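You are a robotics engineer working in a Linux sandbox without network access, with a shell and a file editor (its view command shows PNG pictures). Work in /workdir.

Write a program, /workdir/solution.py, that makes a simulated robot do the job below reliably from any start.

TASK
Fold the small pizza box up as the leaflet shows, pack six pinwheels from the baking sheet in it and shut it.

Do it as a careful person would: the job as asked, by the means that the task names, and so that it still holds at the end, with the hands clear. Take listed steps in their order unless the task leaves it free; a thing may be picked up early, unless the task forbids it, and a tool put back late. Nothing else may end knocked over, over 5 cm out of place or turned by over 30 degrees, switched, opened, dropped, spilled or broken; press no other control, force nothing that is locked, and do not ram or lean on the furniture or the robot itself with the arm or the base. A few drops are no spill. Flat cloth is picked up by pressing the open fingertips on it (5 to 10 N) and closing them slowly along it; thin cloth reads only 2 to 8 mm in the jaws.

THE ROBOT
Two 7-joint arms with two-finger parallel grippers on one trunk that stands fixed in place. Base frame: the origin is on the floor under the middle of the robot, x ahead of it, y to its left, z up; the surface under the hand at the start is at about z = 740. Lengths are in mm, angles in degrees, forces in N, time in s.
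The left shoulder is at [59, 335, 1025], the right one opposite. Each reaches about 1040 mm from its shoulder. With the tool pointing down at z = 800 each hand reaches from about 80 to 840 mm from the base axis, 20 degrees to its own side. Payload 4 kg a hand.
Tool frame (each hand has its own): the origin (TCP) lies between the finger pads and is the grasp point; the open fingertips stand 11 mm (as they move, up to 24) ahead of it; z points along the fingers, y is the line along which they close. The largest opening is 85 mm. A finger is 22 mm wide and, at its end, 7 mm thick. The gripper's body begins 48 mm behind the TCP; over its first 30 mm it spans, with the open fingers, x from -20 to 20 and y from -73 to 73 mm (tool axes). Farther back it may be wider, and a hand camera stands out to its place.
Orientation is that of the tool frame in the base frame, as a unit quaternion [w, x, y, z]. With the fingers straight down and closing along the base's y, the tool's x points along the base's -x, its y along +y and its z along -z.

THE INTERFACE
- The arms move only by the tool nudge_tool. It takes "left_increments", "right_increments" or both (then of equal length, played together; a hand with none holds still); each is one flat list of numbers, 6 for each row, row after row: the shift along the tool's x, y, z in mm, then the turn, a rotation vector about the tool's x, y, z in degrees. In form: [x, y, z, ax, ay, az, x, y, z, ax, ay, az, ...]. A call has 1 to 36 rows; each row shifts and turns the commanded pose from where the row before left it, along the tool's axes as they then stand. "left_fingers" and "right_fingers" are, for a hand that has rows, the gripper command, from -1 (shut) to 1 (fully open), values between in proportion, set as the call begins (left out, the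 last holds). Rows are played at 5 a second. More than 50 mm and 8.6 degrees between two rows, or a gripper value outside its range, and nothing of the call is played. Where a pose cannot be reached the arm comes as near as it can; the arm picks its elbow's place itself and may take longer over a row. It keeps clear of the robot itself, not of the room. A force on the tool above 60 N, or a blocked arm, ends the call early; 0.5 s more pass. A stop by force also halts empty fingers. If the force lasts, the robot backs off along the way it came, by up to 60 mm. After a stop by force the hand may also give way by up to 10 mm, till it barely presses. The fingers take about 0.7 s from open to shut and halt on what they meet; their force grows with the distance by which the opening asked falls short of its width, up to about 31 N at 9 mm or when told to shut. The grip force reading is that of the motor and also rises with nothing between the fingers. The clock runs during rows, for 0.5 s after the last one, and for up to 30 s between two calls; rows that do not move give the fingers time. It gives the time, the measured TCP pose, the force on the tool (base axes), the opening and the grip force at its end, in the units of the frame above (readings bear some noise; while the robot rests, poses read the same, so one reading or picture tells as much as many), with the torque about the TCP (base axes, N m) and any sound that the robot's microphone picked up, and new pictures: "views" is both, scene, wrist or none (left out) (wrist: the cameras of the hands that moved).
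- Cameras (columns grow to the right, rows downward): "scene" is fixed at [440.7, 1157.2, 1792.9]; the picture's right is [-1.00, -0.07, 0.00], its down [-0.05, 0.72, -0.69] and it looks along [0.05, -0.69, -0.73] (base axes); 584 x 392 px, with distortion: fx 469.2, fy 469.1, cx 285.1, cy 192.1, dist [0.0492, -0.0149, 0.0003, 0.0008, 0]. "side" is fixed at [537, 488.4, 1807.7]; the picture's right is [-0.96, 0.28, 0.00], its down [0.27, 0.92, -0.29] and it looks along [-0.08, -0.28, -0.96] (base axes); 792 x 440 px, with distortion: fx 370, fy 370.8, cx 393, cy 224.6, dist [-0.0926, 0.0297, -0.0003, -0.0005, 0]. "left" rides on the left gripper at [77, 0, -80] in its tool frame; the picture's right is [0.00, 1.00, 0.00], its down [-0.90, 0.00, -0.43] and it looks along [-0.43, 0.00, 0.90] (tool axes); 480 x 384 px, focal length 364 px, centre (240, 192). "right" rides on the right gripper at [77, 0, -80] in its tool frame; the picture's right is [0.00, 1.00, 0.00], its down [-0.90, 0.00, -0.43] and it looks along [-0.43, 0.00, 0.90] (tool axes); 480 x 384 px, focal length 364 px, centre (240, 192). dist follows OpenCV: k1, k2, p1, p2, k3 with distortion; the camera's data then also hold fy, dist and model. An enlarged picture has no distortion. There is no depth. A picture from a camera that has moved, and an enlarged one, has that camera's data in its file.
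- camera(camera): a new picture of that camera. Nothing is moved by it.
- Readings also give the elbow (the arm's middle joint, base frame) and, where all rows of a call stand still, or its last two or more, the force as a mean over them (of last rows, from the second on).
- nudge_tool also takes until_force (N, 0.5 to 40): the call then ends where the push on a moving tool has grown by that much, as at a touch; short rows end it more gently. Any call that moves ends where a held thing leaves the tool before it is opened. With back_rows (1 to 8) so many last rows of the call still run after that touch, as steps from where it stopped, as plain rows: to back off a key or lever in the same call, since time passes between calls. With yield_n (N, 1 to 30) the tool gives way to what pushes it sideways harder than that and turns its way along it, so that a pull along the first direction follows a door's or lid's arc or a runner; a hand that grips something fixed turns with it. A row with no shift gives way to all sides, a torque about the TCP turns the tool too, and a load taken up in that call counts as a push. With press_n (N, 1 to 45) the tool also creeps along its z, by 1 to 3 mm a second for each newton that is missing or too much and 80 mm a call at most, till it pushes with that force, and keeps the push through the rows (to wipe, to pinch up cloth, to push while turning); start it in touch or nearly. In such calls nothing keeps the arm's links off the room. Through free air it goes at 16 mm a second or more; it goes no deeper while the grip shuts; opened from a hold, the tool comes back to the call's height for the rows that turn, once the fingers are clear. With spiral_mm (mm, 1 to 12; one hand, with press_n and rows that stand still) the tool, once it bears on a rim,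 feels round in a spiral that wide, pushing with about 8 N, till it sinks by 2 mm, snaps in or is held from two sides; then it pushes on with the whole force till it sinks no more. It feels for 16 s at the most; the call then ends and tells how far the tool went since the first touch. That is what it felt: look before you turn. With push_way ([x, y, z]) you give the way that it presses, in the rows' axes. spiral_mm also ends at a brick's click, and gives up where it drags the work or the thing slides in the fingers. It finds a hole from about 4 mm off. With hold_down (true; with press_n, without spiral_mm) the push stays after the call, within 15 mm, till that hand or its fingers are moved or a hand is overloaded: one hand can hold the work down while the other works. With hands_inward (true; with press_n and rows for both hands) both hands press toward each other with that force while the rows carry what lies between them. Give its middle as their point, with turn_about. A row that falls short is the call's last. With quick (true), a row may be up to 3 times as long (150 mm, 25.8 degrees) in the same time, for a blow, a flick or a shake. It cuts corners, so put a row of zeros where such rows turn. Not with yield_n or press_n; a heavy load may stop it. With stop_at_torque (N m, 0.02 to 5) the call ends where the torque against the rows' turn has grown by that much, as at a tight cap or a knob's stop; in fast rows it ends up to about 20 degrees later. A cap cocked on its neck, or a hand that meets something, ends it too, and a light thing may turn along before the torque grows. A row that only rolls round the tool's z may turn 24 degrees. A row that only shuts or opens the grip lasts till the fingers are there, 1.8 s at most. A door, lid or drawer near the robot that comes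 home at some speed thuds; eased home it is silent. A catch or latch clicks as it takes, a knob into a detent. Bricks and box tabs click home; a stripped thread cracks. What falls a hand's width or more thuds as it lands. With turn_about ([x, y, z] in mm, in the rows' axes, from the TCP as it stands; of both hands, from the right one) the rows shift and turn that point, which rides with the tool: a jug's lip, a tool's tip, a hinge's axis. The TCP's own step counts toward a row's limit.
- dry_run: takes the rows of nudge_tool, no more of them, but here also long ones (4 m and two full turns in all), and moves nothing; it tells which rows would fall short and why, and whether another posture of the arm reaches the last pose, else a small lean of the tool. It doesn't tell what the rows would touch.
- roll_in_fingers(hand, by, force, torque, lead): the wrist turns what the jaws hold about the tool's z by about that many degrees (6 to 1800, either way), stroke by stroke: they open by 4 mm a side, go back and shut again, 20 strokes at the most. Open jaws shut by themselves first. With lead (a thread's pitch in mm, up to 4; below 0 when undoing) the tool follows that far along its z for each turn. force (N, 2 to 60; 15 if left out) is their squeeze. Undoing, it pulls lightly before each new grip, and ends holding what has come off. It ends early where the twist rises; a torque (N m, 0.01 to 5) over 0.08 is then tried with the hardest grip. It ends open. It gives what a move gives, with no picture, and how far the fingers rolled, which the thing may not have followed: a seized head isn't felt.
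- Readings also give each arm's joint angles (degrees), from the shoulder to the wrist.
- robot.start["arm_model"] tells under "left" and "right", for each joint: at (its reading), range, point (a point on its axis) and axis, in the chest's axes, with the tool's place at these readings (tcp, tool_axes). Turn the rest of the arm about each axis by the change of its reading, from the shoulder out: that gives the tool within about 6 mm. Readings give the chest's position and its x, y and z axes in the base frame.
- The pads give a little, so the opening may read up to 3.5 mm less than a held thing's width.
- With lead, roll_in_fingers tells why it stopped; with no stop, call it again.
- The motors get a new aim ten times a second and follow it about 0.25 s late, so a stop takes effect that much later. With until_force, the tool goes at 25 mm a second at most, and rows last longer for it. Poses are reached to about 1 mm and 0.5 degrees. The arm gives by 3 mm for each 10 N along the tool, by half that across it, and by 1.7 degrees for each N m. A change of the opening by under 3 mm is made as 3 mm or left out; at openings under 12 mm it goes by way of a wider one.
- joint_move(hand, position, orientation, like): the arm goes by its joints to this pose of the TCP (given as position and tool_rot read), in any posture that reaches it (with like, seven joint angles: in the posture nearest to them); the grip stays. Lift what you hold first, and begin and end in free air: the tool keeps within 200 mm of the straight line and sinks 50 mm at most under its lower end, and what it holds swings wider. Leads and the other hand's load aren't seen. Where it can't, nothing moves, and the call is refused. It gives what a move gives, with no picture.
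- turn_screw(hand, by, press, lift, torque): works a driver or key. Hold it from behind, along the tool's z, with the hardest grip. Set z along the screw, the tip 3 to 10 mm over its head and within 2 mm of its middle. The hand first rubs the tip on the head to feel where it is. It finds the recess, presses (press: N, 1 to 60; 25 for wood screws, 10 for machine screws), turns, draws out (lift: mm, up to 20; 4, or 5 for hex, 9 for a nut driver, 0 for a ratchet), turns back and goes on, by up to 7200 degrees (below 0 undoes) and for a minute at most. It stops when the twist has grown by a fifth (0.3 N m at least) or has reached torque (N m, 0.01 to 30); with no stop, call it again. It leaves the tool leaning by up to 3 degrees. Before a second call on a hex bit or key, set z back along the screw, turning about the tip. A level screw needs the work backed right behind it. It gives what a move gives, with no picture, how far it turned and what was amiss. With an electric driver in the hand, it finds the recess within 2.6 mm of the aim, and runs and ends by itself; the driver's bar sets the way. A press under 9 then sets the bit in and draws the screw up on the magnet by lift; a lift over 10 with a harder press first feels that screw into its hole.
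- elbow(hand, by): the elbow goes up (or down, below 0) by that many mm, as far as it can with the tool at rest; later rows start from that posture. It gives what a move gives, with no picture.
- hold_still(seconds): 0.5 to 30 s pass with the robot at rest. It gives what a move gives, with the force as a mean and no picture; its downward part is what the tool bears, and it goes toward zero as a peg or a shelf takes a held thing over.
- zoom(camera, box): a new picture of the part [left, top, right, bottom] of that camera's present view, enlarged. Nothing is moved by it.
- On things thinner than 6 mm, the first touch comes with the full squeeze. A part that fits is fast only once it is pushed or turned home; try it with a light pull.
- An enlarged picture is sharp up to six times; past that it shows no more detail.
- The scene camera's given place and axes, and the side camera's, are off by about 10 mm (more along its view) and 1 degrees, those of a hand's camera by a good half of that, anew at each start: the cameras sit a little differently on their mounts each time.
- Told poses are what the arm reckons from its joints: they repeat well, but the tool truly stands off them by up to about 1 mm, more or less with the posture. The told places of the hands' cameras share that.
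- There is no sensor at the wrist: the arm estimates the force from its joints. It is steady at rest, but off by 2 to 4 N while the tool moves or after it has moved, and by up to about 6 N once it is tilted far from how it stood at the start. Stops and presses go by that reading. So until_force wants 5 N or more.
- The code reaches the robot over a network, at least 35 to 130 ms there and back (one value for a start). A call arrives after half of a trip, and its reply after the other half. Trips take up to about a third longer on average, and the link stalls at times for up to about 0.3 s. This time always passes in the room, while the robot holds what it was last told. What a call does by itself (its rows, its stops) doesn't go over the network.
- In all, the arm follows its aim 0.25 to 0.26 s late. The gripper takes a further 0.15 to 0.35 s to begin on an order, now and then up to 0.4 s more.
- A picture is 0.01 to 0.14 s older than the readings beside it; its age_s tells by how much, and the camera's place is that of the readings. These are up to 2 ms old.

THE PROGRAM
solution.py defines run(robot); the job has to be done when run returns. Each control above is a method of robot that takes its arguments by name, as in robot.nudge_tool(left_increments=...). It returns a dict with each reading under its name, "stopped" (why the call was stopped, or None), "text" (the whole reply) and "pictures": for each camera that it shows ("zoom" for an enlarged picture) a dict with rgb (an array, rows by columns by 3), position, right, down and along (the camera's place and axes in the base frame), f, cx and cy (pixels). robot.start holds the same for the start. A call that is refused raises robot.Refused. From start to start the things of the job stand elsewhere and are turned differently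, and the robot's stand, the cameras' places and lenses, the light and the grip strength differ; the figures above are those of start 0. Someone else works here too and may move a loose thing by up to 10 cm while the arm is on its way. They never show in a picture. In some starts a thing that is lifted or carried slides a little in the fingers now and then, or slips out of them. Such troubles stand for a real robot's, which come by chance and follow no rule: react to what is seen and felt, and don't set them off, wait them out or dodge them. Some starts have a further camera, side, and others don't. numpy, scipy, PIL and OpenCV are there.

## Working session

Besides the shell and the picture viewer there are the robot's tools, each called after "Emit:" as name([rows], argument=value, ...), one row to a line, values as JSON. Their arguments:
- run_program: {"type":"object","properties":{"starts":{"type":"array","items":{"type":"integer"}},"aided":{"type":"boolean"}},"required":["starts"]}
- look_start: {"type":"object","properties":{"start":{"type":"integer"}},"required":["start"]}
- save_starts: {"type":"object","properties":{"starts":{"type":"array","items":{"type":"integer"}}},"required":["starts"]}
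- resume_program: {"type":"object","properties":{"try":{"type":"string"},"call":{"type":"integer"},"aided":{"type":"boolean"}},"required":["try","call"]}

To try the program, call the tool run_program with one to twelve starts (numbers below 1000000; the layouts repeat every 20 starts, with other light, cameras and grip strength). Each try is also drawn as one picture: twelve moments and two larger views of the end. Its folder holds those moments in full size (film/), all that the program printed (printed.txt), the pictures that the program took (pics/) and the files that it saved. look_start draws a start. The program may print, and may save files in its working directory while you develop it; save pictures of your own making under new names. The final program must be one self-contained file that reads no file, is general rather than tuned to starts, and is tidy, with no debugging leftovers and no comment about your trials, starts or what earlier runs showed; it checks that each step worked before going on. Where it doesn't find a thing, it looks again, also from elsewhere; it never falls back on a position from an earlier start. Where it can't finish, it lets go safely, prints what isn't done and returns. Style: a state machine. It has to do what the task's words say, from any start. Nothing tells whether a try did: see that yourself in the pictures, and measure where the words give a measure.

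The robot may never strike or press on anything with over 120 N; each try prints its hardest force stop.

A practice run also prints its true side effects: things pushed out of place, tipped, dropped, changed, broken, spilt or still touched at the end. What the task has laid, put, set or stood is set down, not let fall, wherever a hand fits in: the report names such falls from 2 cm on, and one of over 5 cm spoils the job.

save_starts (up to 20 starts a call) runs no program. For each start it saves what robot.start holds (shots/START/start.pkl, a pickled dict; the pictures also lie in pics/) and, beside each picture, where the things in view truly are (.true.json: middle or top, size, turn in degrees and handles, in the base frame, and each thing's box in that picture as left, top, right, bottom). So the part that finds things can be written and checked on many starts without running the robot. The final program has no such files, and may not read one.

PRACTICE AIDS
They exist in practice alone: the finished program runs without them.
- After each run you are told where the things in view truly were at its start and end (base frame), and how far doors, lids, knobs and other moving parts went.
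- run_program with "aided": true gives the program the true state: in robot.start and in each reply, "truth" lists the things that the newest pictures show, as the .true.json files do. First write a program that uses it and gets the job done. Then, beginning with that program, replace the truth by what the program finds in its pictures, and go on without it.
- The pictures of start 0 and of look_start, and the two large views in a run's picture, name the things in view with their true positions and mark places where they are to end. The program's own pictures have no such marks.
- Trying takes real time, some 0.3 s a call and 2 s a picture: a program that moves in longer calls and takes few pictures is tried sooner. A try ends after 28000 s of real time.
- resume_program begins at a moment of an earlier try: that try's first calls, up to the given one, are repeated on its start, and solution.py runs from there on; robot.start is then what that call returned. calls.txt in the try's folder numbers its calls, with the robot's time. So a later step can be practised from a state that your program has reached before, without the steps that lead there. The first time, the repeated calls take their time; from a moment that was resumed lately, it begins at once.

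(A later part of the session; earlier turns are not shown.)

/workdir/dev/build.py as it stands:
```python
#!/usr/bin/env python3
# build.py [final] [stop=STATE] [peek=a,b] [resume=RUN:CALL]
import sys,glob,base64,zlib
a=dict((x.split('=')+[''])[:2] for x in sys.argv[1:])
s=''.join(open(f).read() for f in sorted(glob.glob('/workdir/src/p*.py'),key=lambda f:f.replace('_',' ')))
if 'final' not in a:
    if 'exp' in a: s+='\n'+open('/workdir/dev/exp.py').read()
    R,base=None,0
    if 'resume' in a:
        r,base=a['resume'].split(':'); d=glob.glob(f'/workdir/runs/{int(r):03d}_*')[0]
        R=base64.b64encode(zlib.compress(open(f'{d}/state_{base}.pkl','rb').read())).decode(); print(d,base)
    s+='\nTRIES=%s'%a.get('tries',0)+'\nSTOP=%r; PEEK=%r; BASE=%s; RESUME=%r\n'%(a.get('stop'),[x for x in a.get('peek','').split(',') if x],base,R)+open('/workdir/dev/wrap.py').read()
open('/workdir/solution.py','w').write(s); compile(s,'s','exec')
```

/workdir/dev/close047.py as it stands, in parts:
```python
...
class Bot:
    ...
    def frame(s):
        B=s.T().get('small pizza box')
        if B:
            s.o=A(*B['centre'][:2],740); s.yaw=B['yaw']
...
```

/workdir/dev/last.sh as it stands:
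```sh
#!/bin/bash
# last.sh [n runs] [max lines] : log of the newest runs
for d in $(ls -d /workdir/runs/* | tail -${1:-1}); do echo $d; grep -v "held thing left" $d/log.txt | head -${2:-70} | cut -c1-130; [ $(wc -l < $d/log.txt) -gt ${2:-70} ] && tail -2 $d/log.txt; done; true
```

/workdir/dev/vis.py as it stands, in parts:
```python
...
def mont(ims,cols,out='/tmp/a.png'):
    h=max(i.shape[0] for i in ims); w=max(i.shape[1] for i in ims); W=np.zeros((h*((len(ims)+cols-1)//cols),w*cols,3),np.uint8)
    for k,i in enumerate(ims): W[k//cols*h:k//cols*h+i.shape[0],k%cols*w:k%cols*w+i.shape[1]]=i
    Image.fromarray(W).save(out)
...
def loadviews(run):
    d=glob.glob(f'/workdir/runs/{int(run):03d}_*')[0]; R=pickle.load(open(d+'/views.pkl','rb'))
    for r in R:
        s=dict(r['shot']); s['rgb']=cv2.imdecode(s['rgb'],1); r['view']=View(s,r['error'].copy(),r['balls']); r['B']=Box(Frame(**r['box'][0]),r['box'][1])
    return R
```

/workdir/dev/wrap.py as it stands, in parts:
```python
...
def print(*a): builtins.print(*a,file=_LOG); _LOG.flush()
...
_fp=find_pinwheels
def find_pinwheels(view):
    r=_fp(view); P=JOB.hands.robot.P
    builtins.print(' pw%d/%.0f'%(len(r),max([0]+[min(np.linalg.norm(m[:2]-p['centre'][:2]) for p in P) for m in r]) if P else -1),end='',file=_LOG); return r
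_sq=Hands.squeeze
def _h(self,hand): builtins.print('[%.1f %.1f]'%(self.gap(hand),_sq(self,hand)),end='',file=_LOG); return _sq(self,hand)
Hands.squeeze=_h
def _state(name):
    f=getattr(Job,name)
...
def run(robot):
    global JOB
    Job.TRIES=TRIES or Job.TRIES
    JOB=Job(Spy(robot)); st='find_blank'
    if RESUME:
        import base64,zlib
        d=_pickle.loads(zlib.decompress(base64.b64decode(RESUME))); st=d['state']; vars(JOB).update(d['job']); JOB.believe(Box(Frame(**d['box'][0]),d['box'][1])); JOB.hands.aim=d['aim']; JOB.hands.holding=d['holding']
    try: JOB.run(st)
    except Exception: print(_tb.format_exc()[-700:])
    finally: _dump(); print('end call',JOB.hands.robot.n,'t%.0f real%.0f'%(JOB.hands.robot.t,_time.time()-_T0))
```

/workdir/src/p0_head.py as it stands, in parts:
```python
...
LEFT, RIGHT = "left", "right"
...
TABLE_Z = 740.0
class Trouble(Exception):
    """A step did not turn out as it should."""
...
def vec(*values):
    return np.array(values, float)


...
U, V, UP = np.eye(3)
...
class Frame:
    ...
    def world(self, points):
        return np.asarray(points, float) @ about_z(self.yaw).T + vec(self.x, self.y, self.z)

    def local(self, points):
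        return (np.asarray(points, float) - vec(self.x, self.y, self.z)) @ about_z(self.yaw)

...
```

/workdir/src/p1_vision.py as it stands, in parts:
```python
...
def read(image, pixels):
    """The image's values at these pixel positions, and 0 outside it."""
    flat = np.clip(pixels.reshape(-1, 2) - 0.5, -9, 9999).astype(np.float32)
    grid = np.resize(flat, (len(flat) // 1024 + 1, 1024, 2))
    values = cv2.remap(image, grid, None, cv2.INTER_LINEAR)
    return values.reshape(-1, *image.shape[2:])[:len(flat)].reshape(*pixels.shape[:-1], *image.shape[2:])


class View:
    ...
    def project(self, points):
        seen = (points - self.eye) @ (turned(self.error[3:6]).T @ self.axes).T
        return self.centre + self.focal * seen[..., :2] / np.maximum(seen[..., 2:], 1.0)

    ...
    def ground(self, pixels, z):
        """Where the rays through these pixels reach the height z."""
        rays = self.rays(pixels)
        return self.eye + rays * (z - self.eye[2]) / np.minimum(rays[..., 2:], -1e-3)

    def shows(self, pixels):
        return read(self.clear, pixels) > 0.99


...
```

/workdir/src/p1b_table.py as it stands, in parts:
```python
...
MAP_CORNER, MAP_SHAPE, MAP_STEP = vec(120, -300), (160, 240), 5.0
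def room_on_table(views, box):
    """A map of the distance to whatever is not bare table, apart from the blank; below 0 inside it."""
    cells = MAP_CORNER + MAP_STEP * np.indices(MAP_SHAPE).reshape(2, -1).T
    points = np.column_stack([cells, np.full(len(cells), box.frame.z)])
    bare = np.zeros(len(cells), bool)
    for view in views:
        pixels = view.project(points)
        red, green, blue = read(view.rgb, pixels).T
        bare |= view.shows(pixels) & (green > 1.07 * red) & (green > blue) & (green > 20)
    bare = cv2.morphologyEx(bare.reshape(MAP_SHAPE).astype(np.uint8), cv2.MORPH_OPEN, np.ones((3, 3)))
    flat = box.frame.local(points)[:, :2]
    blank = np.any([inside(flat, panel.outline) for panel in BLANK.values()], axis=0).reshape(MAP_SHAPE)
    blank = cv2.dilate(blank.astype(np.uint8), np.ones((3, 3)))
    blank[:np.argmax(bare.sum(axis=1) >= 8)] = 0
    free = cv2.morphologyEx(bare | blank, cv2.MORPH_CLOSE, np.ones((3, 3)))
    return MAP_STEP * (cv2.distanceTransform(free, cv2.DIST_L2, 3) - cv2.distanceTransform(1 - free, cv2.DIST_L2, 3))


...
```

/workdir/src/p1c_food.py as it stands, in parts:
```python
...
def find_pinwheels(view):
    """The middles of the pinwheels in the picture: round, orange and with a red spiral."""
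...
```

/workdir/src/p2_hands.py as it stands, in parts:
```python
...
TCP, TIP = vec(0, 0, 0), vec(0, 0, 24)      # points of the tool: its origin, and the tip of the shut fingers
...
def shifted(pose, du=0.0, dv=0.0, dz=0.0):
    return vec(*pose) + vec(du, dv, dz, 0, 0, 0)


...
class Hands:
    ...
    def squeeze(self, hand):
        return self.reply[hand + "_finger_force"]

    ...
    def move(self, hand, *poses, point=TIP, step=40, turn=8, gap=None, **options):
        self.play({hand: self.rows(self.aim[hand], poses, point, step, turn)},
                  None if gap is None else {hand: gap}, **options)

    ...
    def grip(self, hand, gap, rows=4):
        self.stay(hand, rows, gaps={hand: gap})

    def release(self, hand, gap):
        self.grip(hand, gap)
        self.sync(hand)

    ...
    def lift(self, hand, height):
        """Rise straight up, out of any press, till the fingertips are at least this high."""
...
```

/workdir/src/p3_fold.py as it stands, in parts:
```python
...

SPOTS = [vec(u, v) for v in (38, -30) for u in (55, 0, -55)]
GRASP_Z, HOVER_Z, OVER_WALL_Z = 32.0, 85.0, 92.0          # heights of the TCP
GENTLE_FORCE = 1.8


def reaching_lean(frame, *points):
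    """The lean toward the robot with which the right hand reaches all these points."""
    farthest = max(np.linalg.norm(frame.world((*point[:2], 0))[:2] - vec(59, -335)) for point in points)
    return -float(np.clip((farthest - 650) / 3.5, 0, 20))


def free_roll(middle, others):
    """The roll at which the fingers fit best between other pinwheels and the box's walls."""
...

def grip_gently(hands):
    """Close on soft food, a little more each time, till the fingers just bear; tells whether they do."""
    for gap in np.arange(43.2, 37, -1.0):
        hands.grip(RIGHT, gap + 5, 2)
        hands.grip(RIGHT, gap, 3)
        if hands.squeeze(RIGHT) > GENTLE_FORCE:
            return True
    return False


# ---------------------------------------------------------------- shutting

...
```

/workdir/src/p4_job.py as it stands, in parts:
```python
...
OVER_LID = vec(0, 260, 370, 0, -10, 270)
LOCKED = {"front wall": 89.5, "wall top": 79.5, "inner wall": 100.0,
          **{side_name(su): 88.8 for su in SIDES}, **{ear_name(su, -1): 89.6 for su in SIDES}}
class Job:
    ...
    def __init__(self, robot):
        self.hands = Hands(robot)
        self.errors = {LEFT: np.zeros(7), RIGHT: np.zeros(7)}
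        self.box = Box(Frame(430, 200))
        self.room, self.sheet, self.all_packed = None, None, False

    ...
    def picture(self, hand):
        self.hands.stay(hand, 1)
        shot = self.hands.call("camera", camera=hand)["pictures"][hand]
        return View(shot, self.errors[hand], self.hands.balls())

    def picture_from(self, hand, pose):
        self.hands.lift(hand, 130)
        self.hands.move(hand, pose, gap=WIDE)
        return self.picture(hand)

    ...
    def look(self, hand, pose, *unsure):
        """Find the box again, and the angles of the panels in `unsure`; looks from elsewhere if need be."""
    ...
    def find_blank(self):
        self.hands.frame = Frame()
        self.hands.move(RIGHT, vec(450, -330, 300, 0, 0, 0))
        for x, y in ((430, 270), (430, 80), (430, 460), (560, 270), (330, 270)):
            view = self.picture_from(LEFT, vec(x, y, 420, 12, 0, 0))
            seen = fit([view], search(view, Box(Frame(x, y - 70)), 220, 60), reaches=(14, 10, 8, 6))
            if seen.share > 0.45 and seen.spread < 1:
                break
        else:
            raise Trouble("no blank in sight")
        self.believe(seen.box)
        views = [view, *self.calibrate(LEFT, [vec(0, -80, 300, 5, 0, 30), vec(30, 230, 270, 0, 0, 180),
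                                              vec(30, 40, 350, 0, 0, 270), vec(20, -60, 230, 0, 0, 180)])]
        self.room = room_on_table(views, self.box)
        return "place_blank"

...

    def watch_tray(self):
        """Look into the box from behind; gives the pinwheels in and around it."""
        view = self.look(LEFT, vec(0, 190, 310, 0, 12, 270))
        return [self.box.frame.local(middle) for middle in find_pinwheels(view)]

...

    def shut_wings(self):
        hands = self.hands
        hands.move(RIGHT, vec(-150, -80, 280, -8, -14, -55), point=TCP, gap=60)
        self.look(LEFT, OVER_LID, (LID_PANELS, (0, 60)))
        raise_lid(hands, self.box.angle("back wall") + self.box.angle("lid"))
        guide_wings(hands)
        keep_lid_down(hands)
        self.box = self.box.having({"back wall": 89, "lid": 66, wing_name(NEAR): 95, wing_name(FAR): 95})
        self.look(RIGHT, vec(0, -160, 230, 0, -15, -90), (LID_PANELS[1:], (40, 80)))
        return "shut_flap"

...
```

```bash
cd /workdir; sed -n '20,45p' runs/052_start7/trace.txt | cut -c1-70,150-260 | grep -v camer; cat > /tmp/t.py <<'E'
exec(open('/workdir/dev/vis.py').read()); exec(open('/workdir/src/p1c_food.py').read())
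R=loadviews(52); ims=[]
for i in (2,6,7,9,13,15):
    v=R[i]['view']; im=(v.rgb*(.75+.25*v.clear[...,None])).clip(0,255).astype(np.uint8)
    for m in find_pinwheels(v): cv2.circle(im,tuple(int(x) for x in v.project(m)),4,(0,0,255),-1)
    ims.append(im)
mont(ims,3)
E
python3 /tmp/t.py
```

```text
347 nudge t705 r tip -29.4 -242.2 40.4 F -2 1 -0 g41.2 f2 e0  box 444,
348 nudge t709 r tip 56.8 37.7 68.9 F -1 -0 -0 g41.2 f2 e1  box 444,12
349 nudge t710 l tip -1.1 190.6 310.8 F 0 1 -1 g85.3 f0 e1  box 444,12
350 nudge t711 l tip -1.1 190.5 310.7 F 0 1 -1 g85.3 f0 e1  box 444,12
352 nudge t713 r tip 57.3 37.6 17.2 F -0 1 0 g41.2 f2 e1  box 444,126,
353 nudge t714 r tip 57.1 37.3 7.2 F 1 1 2 g41.2 f2 e1  box 444,126,74
354 nudge t716 r tip 57.1 37.3 7.3 F 0 1 2 g52.7 f0 e1  box 444,126,74
355 nudge t718 r tip 56.0 38.4 129.8 F -2 -2 -2 g52.7 f0 e2  box 444,1
356 nudge t721 r tip -63.0 -318.7 271.4 F -1 0 1 g84.8 f0 e3  box 444,
357 nudge t721 r tip -62.6 -319.1 271.2 F -2 -0 -0 g84.8 f0 e2  box 44
359 nudge t722 l tip -0.8 190.4 310.8 F 1 1 -1 g85.3 f0 e1  box 444,12
360 nudge t723 l tip -0.8 190.4 310.8 F 1 1 -1 g85.3 f0 e1  box 444,12
362 nudge t725 r tip 34.6 -275.6 61.6 F -2 -1 0 g61.9 f0 e2  box 444,1
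363 nudge t726 r tip 34.9 -276.6 61.9 F -1 -1 0 g61.9 f0 e1  box 444,1
365 nudge t728 r tip 37.3 -277.3 9.4 F 0 0 0 g61.9 f0 e2  box 444,126,
366 nudge t729 r tip 37.2 -277.3 9.6 F -0 0 -0 g48.1 f0 e2  box 444,12
367 nudge t731 r tip 37.2 -277.3 9.7 F -1 0 -0 g44.1 f1 e2  box 444,12
368 nudge t732 r tip 37.2 -277.3 9.7 F -0 0 -0 g47.7 f0 e2  box 444,12
369 nudge t734 r tip 37.4 -277.5 10.1 F -3 -0 0 g43.3 f5 e2  box 444,1
370 nudge t736 r tip 36.7 -277.3 40.4 F -2 -1 1 g43.3 f5 e2  box 444,1
371 nudge t739 r tip -0.9 -37.0 67.3 F -0 -1 -0 g42.0 f0 e75  box 444,ow 13 (right hand): the held thing left the tool; the commanded pose is now the measured one']
372 nudge t742 r tip 0.8 38.0 68.2 F -1 1 -0 g42.0 f0 e1  box 444,126,
```

View /tmp/a.png

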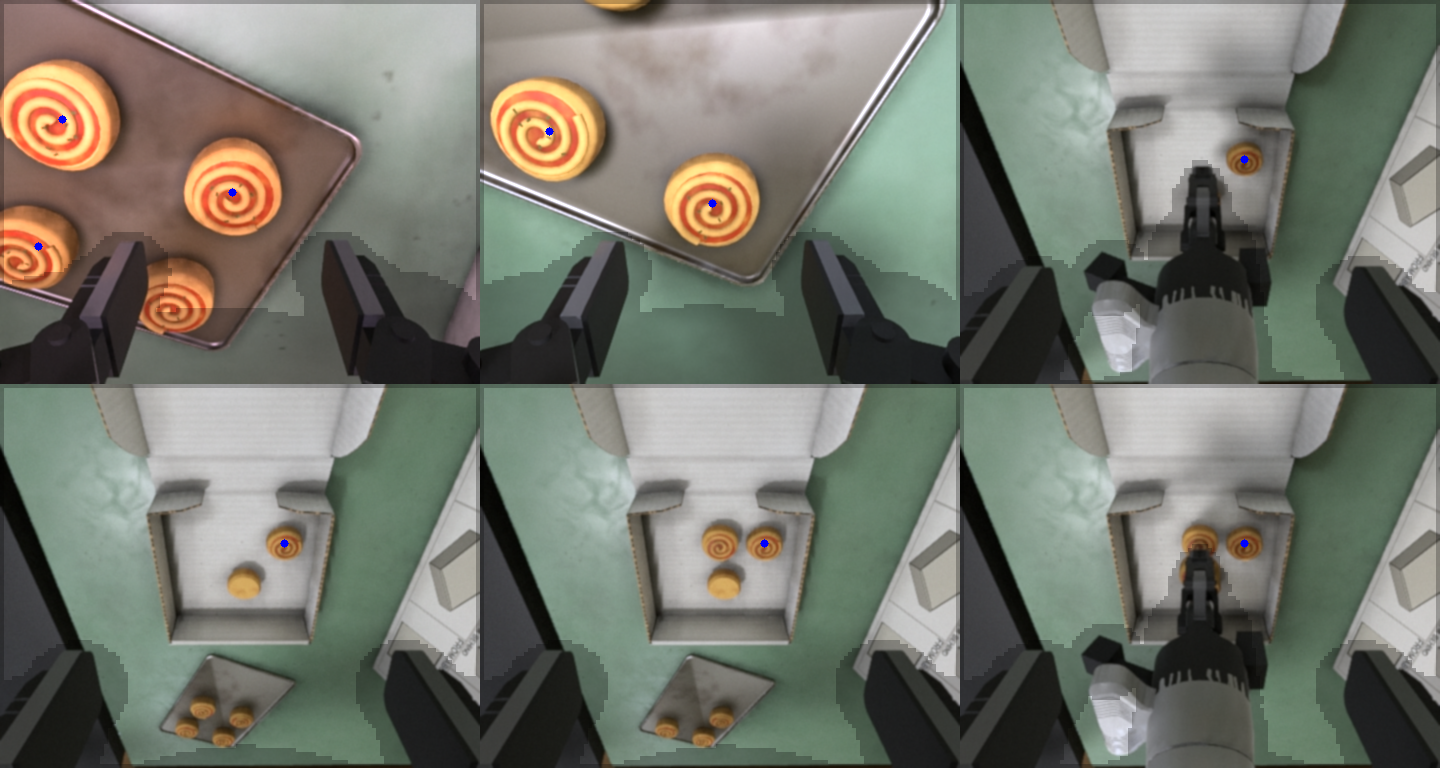

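```bash
cd /workdir; cat > src/p1c_food.py <<'E'


# ---------------------------------------------------------------- seeing the pinwheels

PINWHEEL_HEIGHT, PINWHEEL_RADIUS = 23.0, 22.0
SHEET_FLOOR, BOX_FLOOR = 4.0, 3.0
PINWHEEL_Z = SHEET_FLOOR + PINWHEEL_HEIGHT / 2


def patch(middle, half, step):
    """A level square of points around this one."""
    offsets = step * (np.indices((2 * half + 1,) * 2).transpose(1, 2, 0) - half)
    return middle + np.dstack([offsets, np.zeros(offsets.shape[:2])])


def dough_at(view, points):
    red, green, blue = np.moveaxis(read(view.rgb, view.project(points)), -1, 0)
    return (red > 1.6 * blue + 4) & (red > 1.12 * green)


def shows_spiral(view, middle):
    """Whether the pinwheel's upper face bears the red spiral; its underside is plain."""
    red, green, _ = np.moveaxis(read(view.rgb, view.project(patch(middle + 11 * UP, 10, 1.0))), -1, 0)
    return np.std(green / (red + 1)) > 0.035


def find_pinwheels(view, table_edge):
    """The middles of the round orange things on the table."""
    step = 1.5
    grid = patch(view.ground(view.centre, TABLE_Z + PINWHEEL_Z), 200, step)
    dough = cv2.morphologyEx(dough_at(view, grid).astype(np.uint8), cv2.MORPH_CLOSE, np.ones((3, 3)))
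    depth = step * cv2.distanceTransform(dough, cv2.DIST_L2, 5) * (grid[..., 0] > table_edge)
    found = []
    while depth.max() > 0.7 * PINWHEEL_RADIUS:
        peak = np.unravel_index(depth.argmax(), depth.shape)
        middle, radius = grid[peak], depth[peak]
        depth[np.linalg.norm(grid - middle, axis=2) < 1.5 * radius] = 0
        for _ in range(3):
            apart = np.linalg.norm(grid - middle, axis=2)
            middle = grid[(apart < PINWHEEL_RADIUS + 5) & (dough > 0)].mean(axis=0)
        if (radius < 1.35 * PINWHEEL_RADIUS and dough[abs(apart - PINWHEEL_RADIUS - 8) < 1].mean() < 0.55
                and view.shows(view.project(grid[apart < 14])).all()):
            found.append(middle)
    return found
E
python3 - <<'E'
s=open('src/p1b_table.py').read()
s=s.replace('''    """A map of the distance to whatever is not bare table, apart from the blank; below 0 inside it."""''','''    """A map of the distance to whatever is neither bare table nor blank, and the x of the table's near edge."""''')
s=s.replace('''    blank[:np.argmax(bare.sum(axis=1) >= 8)] = 0
''','''    edge = np.argmax(bare.sum(axis=1) >= 8)
    blank[:edge] = 0
''')
s=s.replace('''    return MAP_STEP * (cv2.distanceTransform(free, cv2.DIST_L2, 3) - cv2.distanceTransform(1 - free, cv2.DIST_L2, 3))''','''    room = cv2.distanceTransform(free, cv2.DIST_L2, 3) - cv2.distanceTransform(1 - free, cv2.DIST_L2, 3)
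    return MAP_STEP * room, MAP_CORNER[0] + MAP_STEP * edge''')
open('src/p1b_table.py','w').write(s)

s=open('src/p3_fold.py').read()
s=s.replace("SPOTS = [vec(u, v) for v","SPOTS = [(u, v) for v").replace("GENTLE_FORCE = 1.8\n","")
i=s.index("def grip_gently"); j=s.index("# ---------------------------------------------------------------- shutting")
s=s[:i]+'''def apart(a, b):
    return math.hypot(a[0] - b[0], a[1] - b[1])


def grip_gently(hands):
    """Close on soft food, a little more each time, till the fingers bear with a few newtons."""
    gap = 43.4
    while gap > 38:
        hands.grip(RIGHT, gap + 5, 2)
        hands.grip(RIGHT, gap, 3)
        if hands.squeeze(RIGHT) > 2.7:
            return
        gap -= min(1.1, (4.2 - hands.squeeze(RIGHT)) / 3.4)


def holds_food(hands):
    return hands.squeeze(RIGHT) > 0.6


'''+s[j:]
open('src/p3_fold.py','w').write(s)

s=open('src/p4_job.py').read()
s=s.replace("self.room, self.sheet, self.all_packed = None, None, False","self.room, self.table_edge, self.sheet, self.filled = None, 0.0, None, []")
s=s.replace("self.room = room_on_table","self.room, self.table_edge = room_on_table")
i=s.index("    def watch_tray"); j=s.index("    def shut_wings")
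s=s[:i]+'''    def pinwheels(self, view):
        return [self.box.frame.local(middle) for middle in find_pinwheels(view, self.table_edge)]

    def loose_pinwheels(self):
        """Seek pinwheels outside the box: first where the last ones were, then all around."""
        places = [(460, -220), (620, -220), (460, -400), (620, -400), (360, -60), (600, -30), (340, 140)]
        for x, y in [self.sheet, *places] if self.sheet else places:
            u, v, _ = self.box.frame.local((x, y, 0))
            seen = self.pinwheels(self.picture_from(RIGHT, vec(u - 60, v, 270, 0, -10 * (y > -100), 0)))
            loose = [middle for middle in seen if abs(middle[:2]).max() > 100]
            if loose:
                self.sheet = tuple(self.box.frame.world(np.mean(loose, axis=0))[:2])
                return loose
        raise Trouble("no more pinwheels in sight")

    def pick(self, middle, spot):
        """Take the pinwheel that was seen at `middle`; tells whether it is in the fingers."""
        hands, lean, roll = self.hands, reaching_lean(self.box.frame, middle, spot), 0
        for _ in range(4):
            hands.move(RIGHT, vec(*middle[:2], HOVER_Z + 25 * (middle[1] > -170), lean, 0, roll), point=TCP, gap=62)
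            aimed, seen = middle, self.pinwheels(self.picture(RIGHT))
            if not seen:
                return False
            middle, *others = sorted(seen, key=lambda each: apart(each, aimed))
            if any(apart(middle, taken) < 12 for taken in self.filled):
                return False
            if apart(middle, aimed) < 12 and roll == free_roll(middle, others + self.filled):
                break
            roll = free_roll(middle, others + self.filled)
        else:
            return False
        grasp = vec(*middle[:2], GRASP_Z, lean, 0, roll)
        hands.move(RIGHT, shifted(grasp, dz=30), grasp, point=TCP, step=15)
        grip_gently(hands)
        hands.move(RIGHT, shifted(grasp, dz=32), point=TCP, step=10)
        return holds_food(hands)

    def put(self, spot):
        """Carry the pinwheel over the front wall and set it down on its spot."""
        hands = self.hands
        pose = hands.pose(RIGHT, TCP)
        low = vec(spot[0], -150, *pose[2:]) if pose[1] < -150 else pose
        down = vec(*spot, GRASP_Z - SHEET_FLOOR + BOX_FLOOR - 0.3, pose[3], 0, 0)
        over = vec(*spot, OVER_WALL_Z, *down[3:])
        hands.move(RIGHT, low, vec(*low[:2], OVER_WALL_Z, *low[3:]), over, point=TCP, step=20)
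        self.look(LEFT, BEHIND_TRAY)
        if holds_food(hands):
            hands.move(RIGHT, over, shifted(down, dz=8), point=TCP, step=15)
        if holds_food(hands):
            hands.move(RIGHT, down, point=TCP, step=4)
            hands.release(RIGHT, 53)
            self.filled.append(spot)

    def pack(self):
        """Set the pinwheels down one by one.  One that has fallen into the box is taken up and set down anew."""
        for _ in range(12):
            self.hands.lift(RIGHT, 130)
            self.hands.move(RIGHT, vec(0, -220, 200, 0, 0, 0))
            view = self.look(LEFT, BEHIND_TRAY)
            covered = [spot for spot in SPOTS
                       if dough_at(view, patch(self.box.frame.world((*spot, PINWHEEL_Z)), 10, 2.0)).mean() > 0.3]
            self.filled = [spot for spot in self.filled if spot in covered]
            if len(self.filled) == len(SPOTS):
                return "shut_wings"
            astray = [middle for middle in self.pinwheels(view) if abs(middle[:2]).max() < 100
                      and all(apart(middle, spot) > 15 for spot in self.filled)]
            middle = max(astray or self.loose_pinwheels(), key=lambda each: each[1])
            spot = min((spot for spot in SPOTS if spot not in self.filled),
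                       key=lambda spot: (spot in covered and apart(spot, middle) > 40,
                                         apart(spot, middle) * len(astray)))
            if self.pick(middle, spot):
                self.put(spot)
        raise Trouble("not all six pinwheels are in the box")

'''+s[j:]
s=s.replace("LOCKED = {","BEHIND_TRAY = vec(0, 170, 290, 0, 5, 270)\nLOCKED = {")
open('src/p4_job.py','w').write(s)
s=open('dev/wrap.py').read()
s=s.replace("def find_pinwheels(view):\n    r=_fp(view)","def find_pinwheels(view,e):\n    r=_fp(view,e)")
s=s.replace("def _h(self,hand): builtins.print('[%.1f %.1f]'%(self.gap(hand),_sq(self,hand)),end='',file=_LOG); return","def _h(self,hand):\n    if getattr(self,'_n',0)!=self.robot.n: self._n=self.robot.n; builtins.print(' %.1f'%_sq(self,hand),end='',file=_LOG)\n    return")
s=s.replace("vars(JOB).update(d['job'])","vars(JOB).update({k:v for k,v in d['job'].items() if k in vars(JOB)})")
open('dev/wrap.py','w').write(s)
E
cat > /tmp/t.py <<'E'
exec(open('/workdir/dev/vis.py').read()); exec(open('/workdir/src/p1c_food.py').read())
R=loadviews(52)
for i in (0,2,6,9,13):
    v=R[i]['view']; print([(R[i]['B'].frame.local(m)[:2].round().tolist(),bool(shows_spiral(v,m))) for m in find_pinwheels(v,240)])
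E
python3 /tmp/t.py; dev/build.py resume=51:327 tries=1 peek=shut_wings,shut_flap
```

```text
[([37.0, -276.0], True), ([-68.0, -313.0], True), ([-34.0, -420.0], True), ([-34.0, -241.0], True), ([2.0, -348.0], True), ([64.0, -588.0], False)]
[([-30.0, -243.0], True), ([-68.0, -314.0], True), ([-0.0, -344.0], True)]
[([2.0, -350.0], True), ([38.0, -278.0], True)]
[([-66.0, -296.0], False), ([54.0, 40.0], True), ([5.0, -24.0], False)]
[([-0.0, 41.0], True), ([54.0, 40.0], True), ([5.0, -24.0], False)]
/workdir/runs/051_start7 327
```

Emit:
resume_program(try="runs/051_start7", call=327, aided=true)

```text
start 7: the program ran to its end; ended at 1129 s after 311 calls; force stops 0; side effects: pz pinwheel broken; pz pinwheel broken; picture: runs/053_start7/film.png
truly, at the start (base frame, mm): small pizza box middle [453.0, 176.0, 741.0], turned 0.0 degrees; pinwheel middle [374.0, -187.0, 755.0], turned 144.0 degrees; small pizza box inside top [453.0, 178.0, 743.0], turned 0.0 degrees; pinwheel middle [408.0, -294.0, 755.0], turned 133.0 degrees; pinwheel middle [480.0, -151.0, 755.0], turned -162.0 degrees; pinwheel middle [444.0, -222.0, 755.0], turned -23.0 degrees; pinwheel middle [338.0, -259.0, 755.0], turned -109.0 degrees; pinwheel middle [410.0, -116.0, 755.0], turned -106.0 degrees; small pizza box right front ear middle [574.0, 48.0, 741.0], turned to -0.0 degrees (shut 90.0, open 0.0); small pizza box right side middle [575.0, 176.0, 741.0], turned to 0.0 degrees (shut 90.0, open 0.0); small pizza box front wall middle [453.0, 50.0, 741.0], turned to -0.0 degrees (shut 90.0, open 0.0); small pizza box wall top middle [452.0, 22.0, 741.0], turned to -0.0 degrees (shut 90.0, open 0.0); small pizza box inner wall middle [452.0, -5.0, 741.0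], turned to 0.0 degrees (shut 90.0, open 0.0); pizza box leaflet middle [775.0, 113.0, 873.0], turned -94.0 degrees; baking sheet middle [409.0, -205.0, 744.0], turned 153.0 degrees; box of yellow cornmeal middle [835.0, -330.0, 825.0], turned -100.0 degrees
truly, at the end (base frame, mm): small pizza box middle [444.0, 116.0, 741.0], turned 0.0 degrees; pinwheel middle [500.0, 156.0, 754.0], turned -105.0 degrees; small pizza box inside top [444.0, 117.0, 743.0], turned 0.0 degrees; pinwheel middle [445.0, 156.0, 754.0], turned -162.0 degrees; pinwheel middle [388.0, 156.0, 754.0], turned 144.0 degrees; pinwheel middle [498.0, 88.0, 754.0], turned -23.0 degrees; pinwheel middle [387.0, 88.0, 754.0], turned -80.0 degrees; pinwheel middle [442.0, 87.0, 754.0], turned 131.0 degrees; baking sheet middle [409.0, -205.0, 744.0], turned 153.0 degrees; small pizza box wall top middle [444.0, 17.0, 791.0], turned to 80.7 degrees (shut 90.0, open 0.0); small pizza box front wall middle [444.0, 14.0, 766.0], turned to 89.5 degrees (shut 90.0, open 0.0); small pizza box left front ear middle [376.0, 18.0, 766.0], turned to 89.6 degrees (shut 90.0, open 0.0); small pizza box inner wall middle [444.0, 21.0, 768.0], turned to 98.3 degrees (shut 90.0, open 0.0); small pizza box lid flap middle [444.0, 25.0, 764.0], turned to 87.9 degrees (shut 90.0, open 0.0); small pizza box right front ear middle [511.0, 17.0, 766.0], turned to 89.6 degrees (shut 90.0, open 0.0); small pizza box back wall middle [445.0, 217.0, 766.0], turned to 89.7 degrees (shut 90.0, open 0.0)
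truly, parts that move: small pizza box right front ear turns from 90 (shut) to 0 (open) degrees: -0 at the start, -0 to 89.6 on the way, 89.6 at the end; small pizza box right side turns from 90 (shut) to 0 (open) degrees: 0 at the start, 0 to 88.9 on the way, 88.8 at the end; small pizza box front wall turns from 90 (shut) to 0 (open) degrees: -0 at the start, -0 to 89.5 on the way, 89.5 at the end; small pizza box wall top turns from 90 (shut) to 0 (open) degrees: -0 at the start, -0 to 80.7 on the way, 80.7 at the end; small pizza box inner wall turns from 90 (shut) to 0 (open) degrees: 0 at the start, 0 to 98.3 on the way, 98.3 at the end; small pizza box left side turns from 90 (shut) to 0 (open) degrees: 88.9 at the start, 88.8 to 88.9 on the way, 88.8 at the end; small pizza box right back ear turns from 90 (shut) to 0 (open) degrees: 85.9 at the start, 85.9 to 90.1 on the way, 89.6 at the end; small pizza box left back ear turns from 90 (shut) to 0 (open) degrees: 83.4 at the start, 83.4 to 90 on the way, 89.6 at the end
```

```bash
cd /workdir; dev/last.sh
```

```text
/workdir/runs/053_start7
== pack call 327 t0 real1
 v0 c331 l 0.83 0.34 445.5 126.9 -0.5 d(1 1 -0)
 4.3 4.0 v3 c354 l 0.77 0.53 446.0 126.8 -0.3 d(2 1 -0)
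 4.1 4.4 v4 c362 l 0.82 0.34 445.4 127.4 -0.5 d(1 1 -1)
 2.8 2.0 v7 c388 l 0.79 0.44 445.3 127.1 -0.5 d(1 1 -1)
 2.1 2.1 v8 c396 l 0.82 0.34 445.3 127.3 -0.6 d(1 1 -1)
 pw2/3 pw4/2 pw2/3 2.5 2.6 3.3 2.7 v11 c414 l 0.81 0.40 445.1 127.2 -0.6 d(1 1 -1)
 3.5 3.1 v12 c422 l 0.78 0.35 445.3 127.3 -0.5 d(1 1 -1)
 pw3/3 pw4/178 pw2/1 1.0 1.5 4.4 4.3 v15 c440 l 0.77 0.39 445.4 127.3 -0.5 d(1 1 -0)
 3.8 4.1 v16 c448 l 0.79 0.35 445.2 127.3 -0.6 d(1 1 -1)
 v19 c468 l 0.78 0.35 445.3 127.2 -0.5 d(1 1 -1)
 0.5 0.4 v22 c495 l 0.77 0.35 445.3 127.4 -0.6 d(1 1 -1)
 pw4/3  heard 496 thud
 pw2/1 pw1/1 0.0 0.0 0.2 0.2 0.8 0.6 v25 c518 l 0.79 0.35 445.3 127.3 -0.6 d(1 1 -1)
 pw4/3  heard 519 thud
 1.7 1.2 5.6 5.6 v28 c541 l 0.70 0.39 445.0 127.5 -0.6 d(1 2 -1)
 5.0 5.2 v29 c549 l 0.78 0.36 445.3 127.4 -0.5 d(1 1 -1)
 2.2 3.2 v34 c581 l 0.77 0.38 445.0 127.4 -0.6 d(1 1 -1)
 2.4 2.4 v35 c589 l 0.71 0.35 445.2 127.4 -0.6 d(1 1 -1)
== shut_wings call 589 t1030 real298
 v36 c593 l 0.74 0.50 444.8 126.5 -0.5 d(1 1 -1) BW=20/?
 v37 c607 r 0.96 0.30 443.9 116.5 -0.0 d(-0 0 -0) LID=65/63 FLA=61/66 NBE=82/90 NW=95/87 FBE=84/90 FW=95/87
== shut_flap call 607 t1069 real360
== check call 629 t1110 real435
 v38 c634 r 0.71 0.60 444.1 118.4 -0.2 d(0 2 -0) LID=68/92 FW=95/88
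 v39 c637 r 0.74 1.08 425.7 116.8 -0.3 d(-18 1 -0) LID=79/92 FLA=81/88 FW=95/88
The box is folded, packed with six pinwheels and shut.
end call 638 t1129 real452
```

```bash
cd /workdir; grep -v "^[0-9]* camer" runs/053_start7/trace.txt | awk '$1>=468 && $1<=586' | grep " r tip" | sed -E 's/ nudge//; s/box [-0-9,]+ y-?[0-9]+ t[0-9]+//; s/[A-Z]+=-?[0-9]+ ?//g; s/ tip//' | cut -c1-100 | awk '{ if ($7+0<100 || 1) print}' | grep -v "g8[45]" | head -90
```

```text
472 t877 r -103.1 -389.8 61.5 F -1 0 1 g62.4 f0 e1   
473 t878 r -103.0 -389.8 61.5 F -1 0 1 g62.4 f0 e1   
475 t879 r -101.8 -390.3 8.2 F -1 -1 0 g62.4 f0 e1   
476 t881 r -101.6 -390.3 8.4 F -1 -1 -0 g48.3 f0 e1   
477 t882 r -101.6 -390.3 8.4 F -1 -0 0 g43.3 f0 e1   
478 t883 r -101.6 -390.3 8.4 F -1 -0 -0 g47.2 f0 e1   
479 t885 r -101.6 -390.3 8.4 F -2 -0 -0 g42.4 f0 e1   
480 t886 r -101.6 -390.3 8.4 F -2 -0 -0 g46.4 f0 e1   
481 t888 r -101.6 -390.3 8.4 F -2 -0 -0 g41.6 f1 e1   
482 t889 r -101.6 -390.3 8.4 F -2 -1 -0 g45.6 f0 e1   
483 t891 r -101.6 -390.2 8.7 F -2 -0 -1 g43.3 f1 e1   ['stopped in row 3 (right hand): the held thin
484 t892 r -102.4 -390.9 8.0 F -1 0 -1 g40.3 f0 e1   
485 t893 r -101.8 -390.5 7.9 F -1 -0 -1 g44.3 f0 e1   
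486 t895 r -101.9 -390.5 8.0 F -1 -0 -1 g39.9 f2 e0   
487 t896 r -102.0 -390.6 8.0 F -0 -0 -1 g43.7 f0 e0   
488 t898 r -102.7 -390.9 8.3 F -0 -0 0 g38.4 f1 e1   ['stopped in row 3 (right hand): the held thing
489 t899 r -102.4 -390.9 8.3 F -0 -1 0 g38.9 f0 e1   
490 t900 r -102.4 -390.8 40.1 F -1 -0 -2 g38.9 f0 e1   
491 t902 r -102.6 -390.1 130.2 F -1 -0 -1 g38.9 f1 e0   
492 t904 r 0.5 -219.7 200.0 F -1 0 -2 g38.9 f1 e1   
499 t911 r -104.2 -379.9 61.8 F -1 -1 1 g62.4 f0 e1   
500 t912 r -104.0 -379.8 62.0 F -1 0 0 g62.4 f0 e1   
502 t913 r -103.3 -379.9 8.4 F -1 -1 -0 g62.4 f0 e0   
503 t915 r -103.0 -379.9 8.7 F -1 -0 0 g48.3 f0 e1   
504 t916 r -103.0 -379.8 8.7 F -0 -0 -0 g43.3 f0 e1   
505 t918 r -103.0 -379.8 8.7 F -1 -0 0 g47.2 f0 e1   
506 t920 r -103.0 -379.9 8.7 F -0 -0 -0 g42.4 f0 e1   
507 t921 r -103.0 -379.8 8.7 F -1 -0 -0 g46.4 f0 e1   
508 t922 r -103.0 -379.9 8.7 F -0 -0 0 g41.2 f0 e1   
509 t923 r -103.0 -379.9 8.7 F -0 -0 -0 g45.1 f0 e1   
510 t925 r -103.0 -379.9 8.7 F -1 -0 -0 g40.3 f0 e1   
511 t926 r -103.0 -379.9 8.7 F -0 -0 0 g44.3 f0 e1   
512 t927 r -103.0 -379.9 8.7 F -1 -0 -0 g39.7 f1 e1   
513 t929 r -103.2 -380.0 41.6 F -2 1 -0 g39.7 f1 e2   
514 t930 r -103.5 -380.4 131.7 F -1 -0 -1 g39.7 f1 e2   
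515 t932 r -0.3 -220.1 200.6 F -1 -1 -1 g39.7 f1 e1   
522 t938 r -33.6 -421.0 62.8 F -1 0 1 g62.4 f0 e2   
523 t940 r -33.6 -420.6 62.5 F -1 0 0 g62.4 f0 e2   
525 t941 r -31.7 -420.8 9.2 F -1 -0 1 g62.4 f0 e2   
526 t943 r -31.8 -420.7 9.1 F -1 -0 1 g48.3 f0 e1   
527 t944 r -31.8 -420.7 9.2 F -1 -0 2 g44.1 f2 e1   
528 t946 r -31.8 -420.7 9.2 F -0 -0 1 g47.7 f0 e1   
529 t947 r -31.8 -420.7 9.3 F -0 -0 2 g43.7 f2 e2   
530 t948 r -31.8 -420.7 9.3 F -0 0 1 g47.2 f0 e2   
531 t950 r -31.6 -421.1 10.0 F -0 -0 3 g40.3 f28 e2   ['stopped in row 3 (right hand): the held thin
532 t951 r -32.7 -420.9 8.5 F -0 1 1 g42.4 f2 e1   
533 t953 r -32.9 -420.8 8.4 F -2 -1 0 g46.4 f0 e0   
534 t954 r -32.8 -420.8 8.5 F -2 -1 0 g42.0 f1 e1   
535 t956 r -32.5 -420.8 8.1 F -1 -0 0 g46.0 f0 e0   
536 t957 r -32.5 -420.8 8.4 F -1 -0 1 g41.2 f6 e0   
537 t958 r -32.7 -421.1 40.4 F -1 -0 -1 g41.2 f6 e1   
538 t963 r -1.1 -30.1 68.4 F -0 -0 0 g41.2 f5 e1   
542 t967 r -0.9 -30.3 15.2 F -0 -1 0 g41.2 f5 e1   
543 t968 r -1.1 -30.1 7.4 F 0 1 -0 g41.2 f6 e1   
544 t970 r -1.1 -30.1 7.4 F 0 0 0 g52.7 f0 e1   
545 t972 r -2.2 -29.7 129.2 F -2 -1 -1 g52.7 f0 e1   
546 t974 r -1.1 -219.6 200.2 F -0 -1 0 g52.7 f0 e1   
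556 t984 r -5.9 -131.7 86.8 F 0 -2 1 g62.4 f0 e1   
557 t986 r -6.6 -131.0 86.9 F -0 -1 -1 g62.4 f0 e1   
559 t989 r -6.3 -130.2 86.5 F -1 -0 0 g62.4 f0 e1   
560 t990 r -6.4 -130.0 86.4 F -1 -0 0 g62.4 f0 e1   
562 t992 r -4.6 -132.9 8.5 F -1 -2 2 g62.4 f0 e1   
563 t993 r -4.8 -133.0 8.5 F -1 -2 2 g48.3 f0 e1   
564 t995 r -4.8 -133.0 8.5 F -1 -2 1 g43.3 f0 e1   
565 t996 r -4.8 -133.0 8.5 F -1 -1 1 g47.2 f0 e1   
566 t998 r -4.8 -133.0 8.5 F -0 -2 2 g42.4 f0 e1   
567 t999 r -4.8 -133.0 8.5 F -1 -2 1 g46.4 f0 e1   
568 t1001 r -4.8 -133.0 8.5 F -1 -2 2 g41.2 f0 e1   
569 t1002 r -4.8 -133.0 8.5 F -1 -2 2 g45.1 f0 e1   
570 t1004 r -4.8 -133.0 8.5 F -1 -2 2 g40.3 f1 e1   
571 t1005 r -4.8 -133.0 8.5 F -1 -2 2 g44.3 f0 e1   
572 t1007 r -4.8 -133.3 7.6 F -0 -2 1 g39.7 f0 e1   ['stopped in row 3 (right hand): the held thing 
573 t1008 r -3.9 -132.2 7.6 F -1 -0 1 g39.7 f0 e1   
574 t1010 r -3.9 -132.2 7.6 F -1 -1 1 g43.7 f0 e1   
575 t1012 r -4.1 -132.3 8.0 F -1 -1 1 g39.9 f0 e0   ['stopped in row 3 (right hand): the held thing 
576 t1013 r -4.0 -132.4 8.0 F -1 -1 1 g38.0 f2 e0   
577 t1014 r -3.8 -132.6 40.0 F -0 -1 -2 g38.0 f3 e0   
578 t1018 r -55.0 -30.5 67.7 F -0 -0 2 g38.0 f3 e0   
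582 t1022 r -54.8 -30.1 14.2 F -2 -2 2 g38.0 f2 e1   
583 t1023 r -54.7 -29.5 7.6 F 1 0 3 g37.6 f2 e1   
584 t1024 r -55.0 -29.9 7.1 F 0 -0 0 g53.5 f0 e0   
585 t1026 r -55.3 -30.7 130.0 F -1 -0 1 g53.5 f0 e1   
586 t1028 r -0.4 -221.2 199.0 F -2 -1 0 g53.5 f0 e2   
```

```bash
cd /workdir; cat > /tmp/t.py <<'E'
exec(open('/workdir/dev/vis.py').read()); exec(open('/workdir/src/p1c_food.py').read())
R=loadviews(53); ims=[]
for i in (18,21,22,23,24,27,30,31,32):
    v=R[i]['view']; im=(v.rgb*(.75+.25*v.clear[...,None])).clip(0,255).astype(np.uint8)
    for m in find_pinwheels(v,0): cv2.circle(im,tuple(int(x) for x in v.project(m)),4,(0,0,255),-1)
    cv2.putText(im,'%d c%d'%(i,R[i]['n']),(5,20),0,.6,(255,0,0),2); ims.append(im)
mont(ims,3)
E
python3 /tmp/t.py
```

```text
(no output)
```

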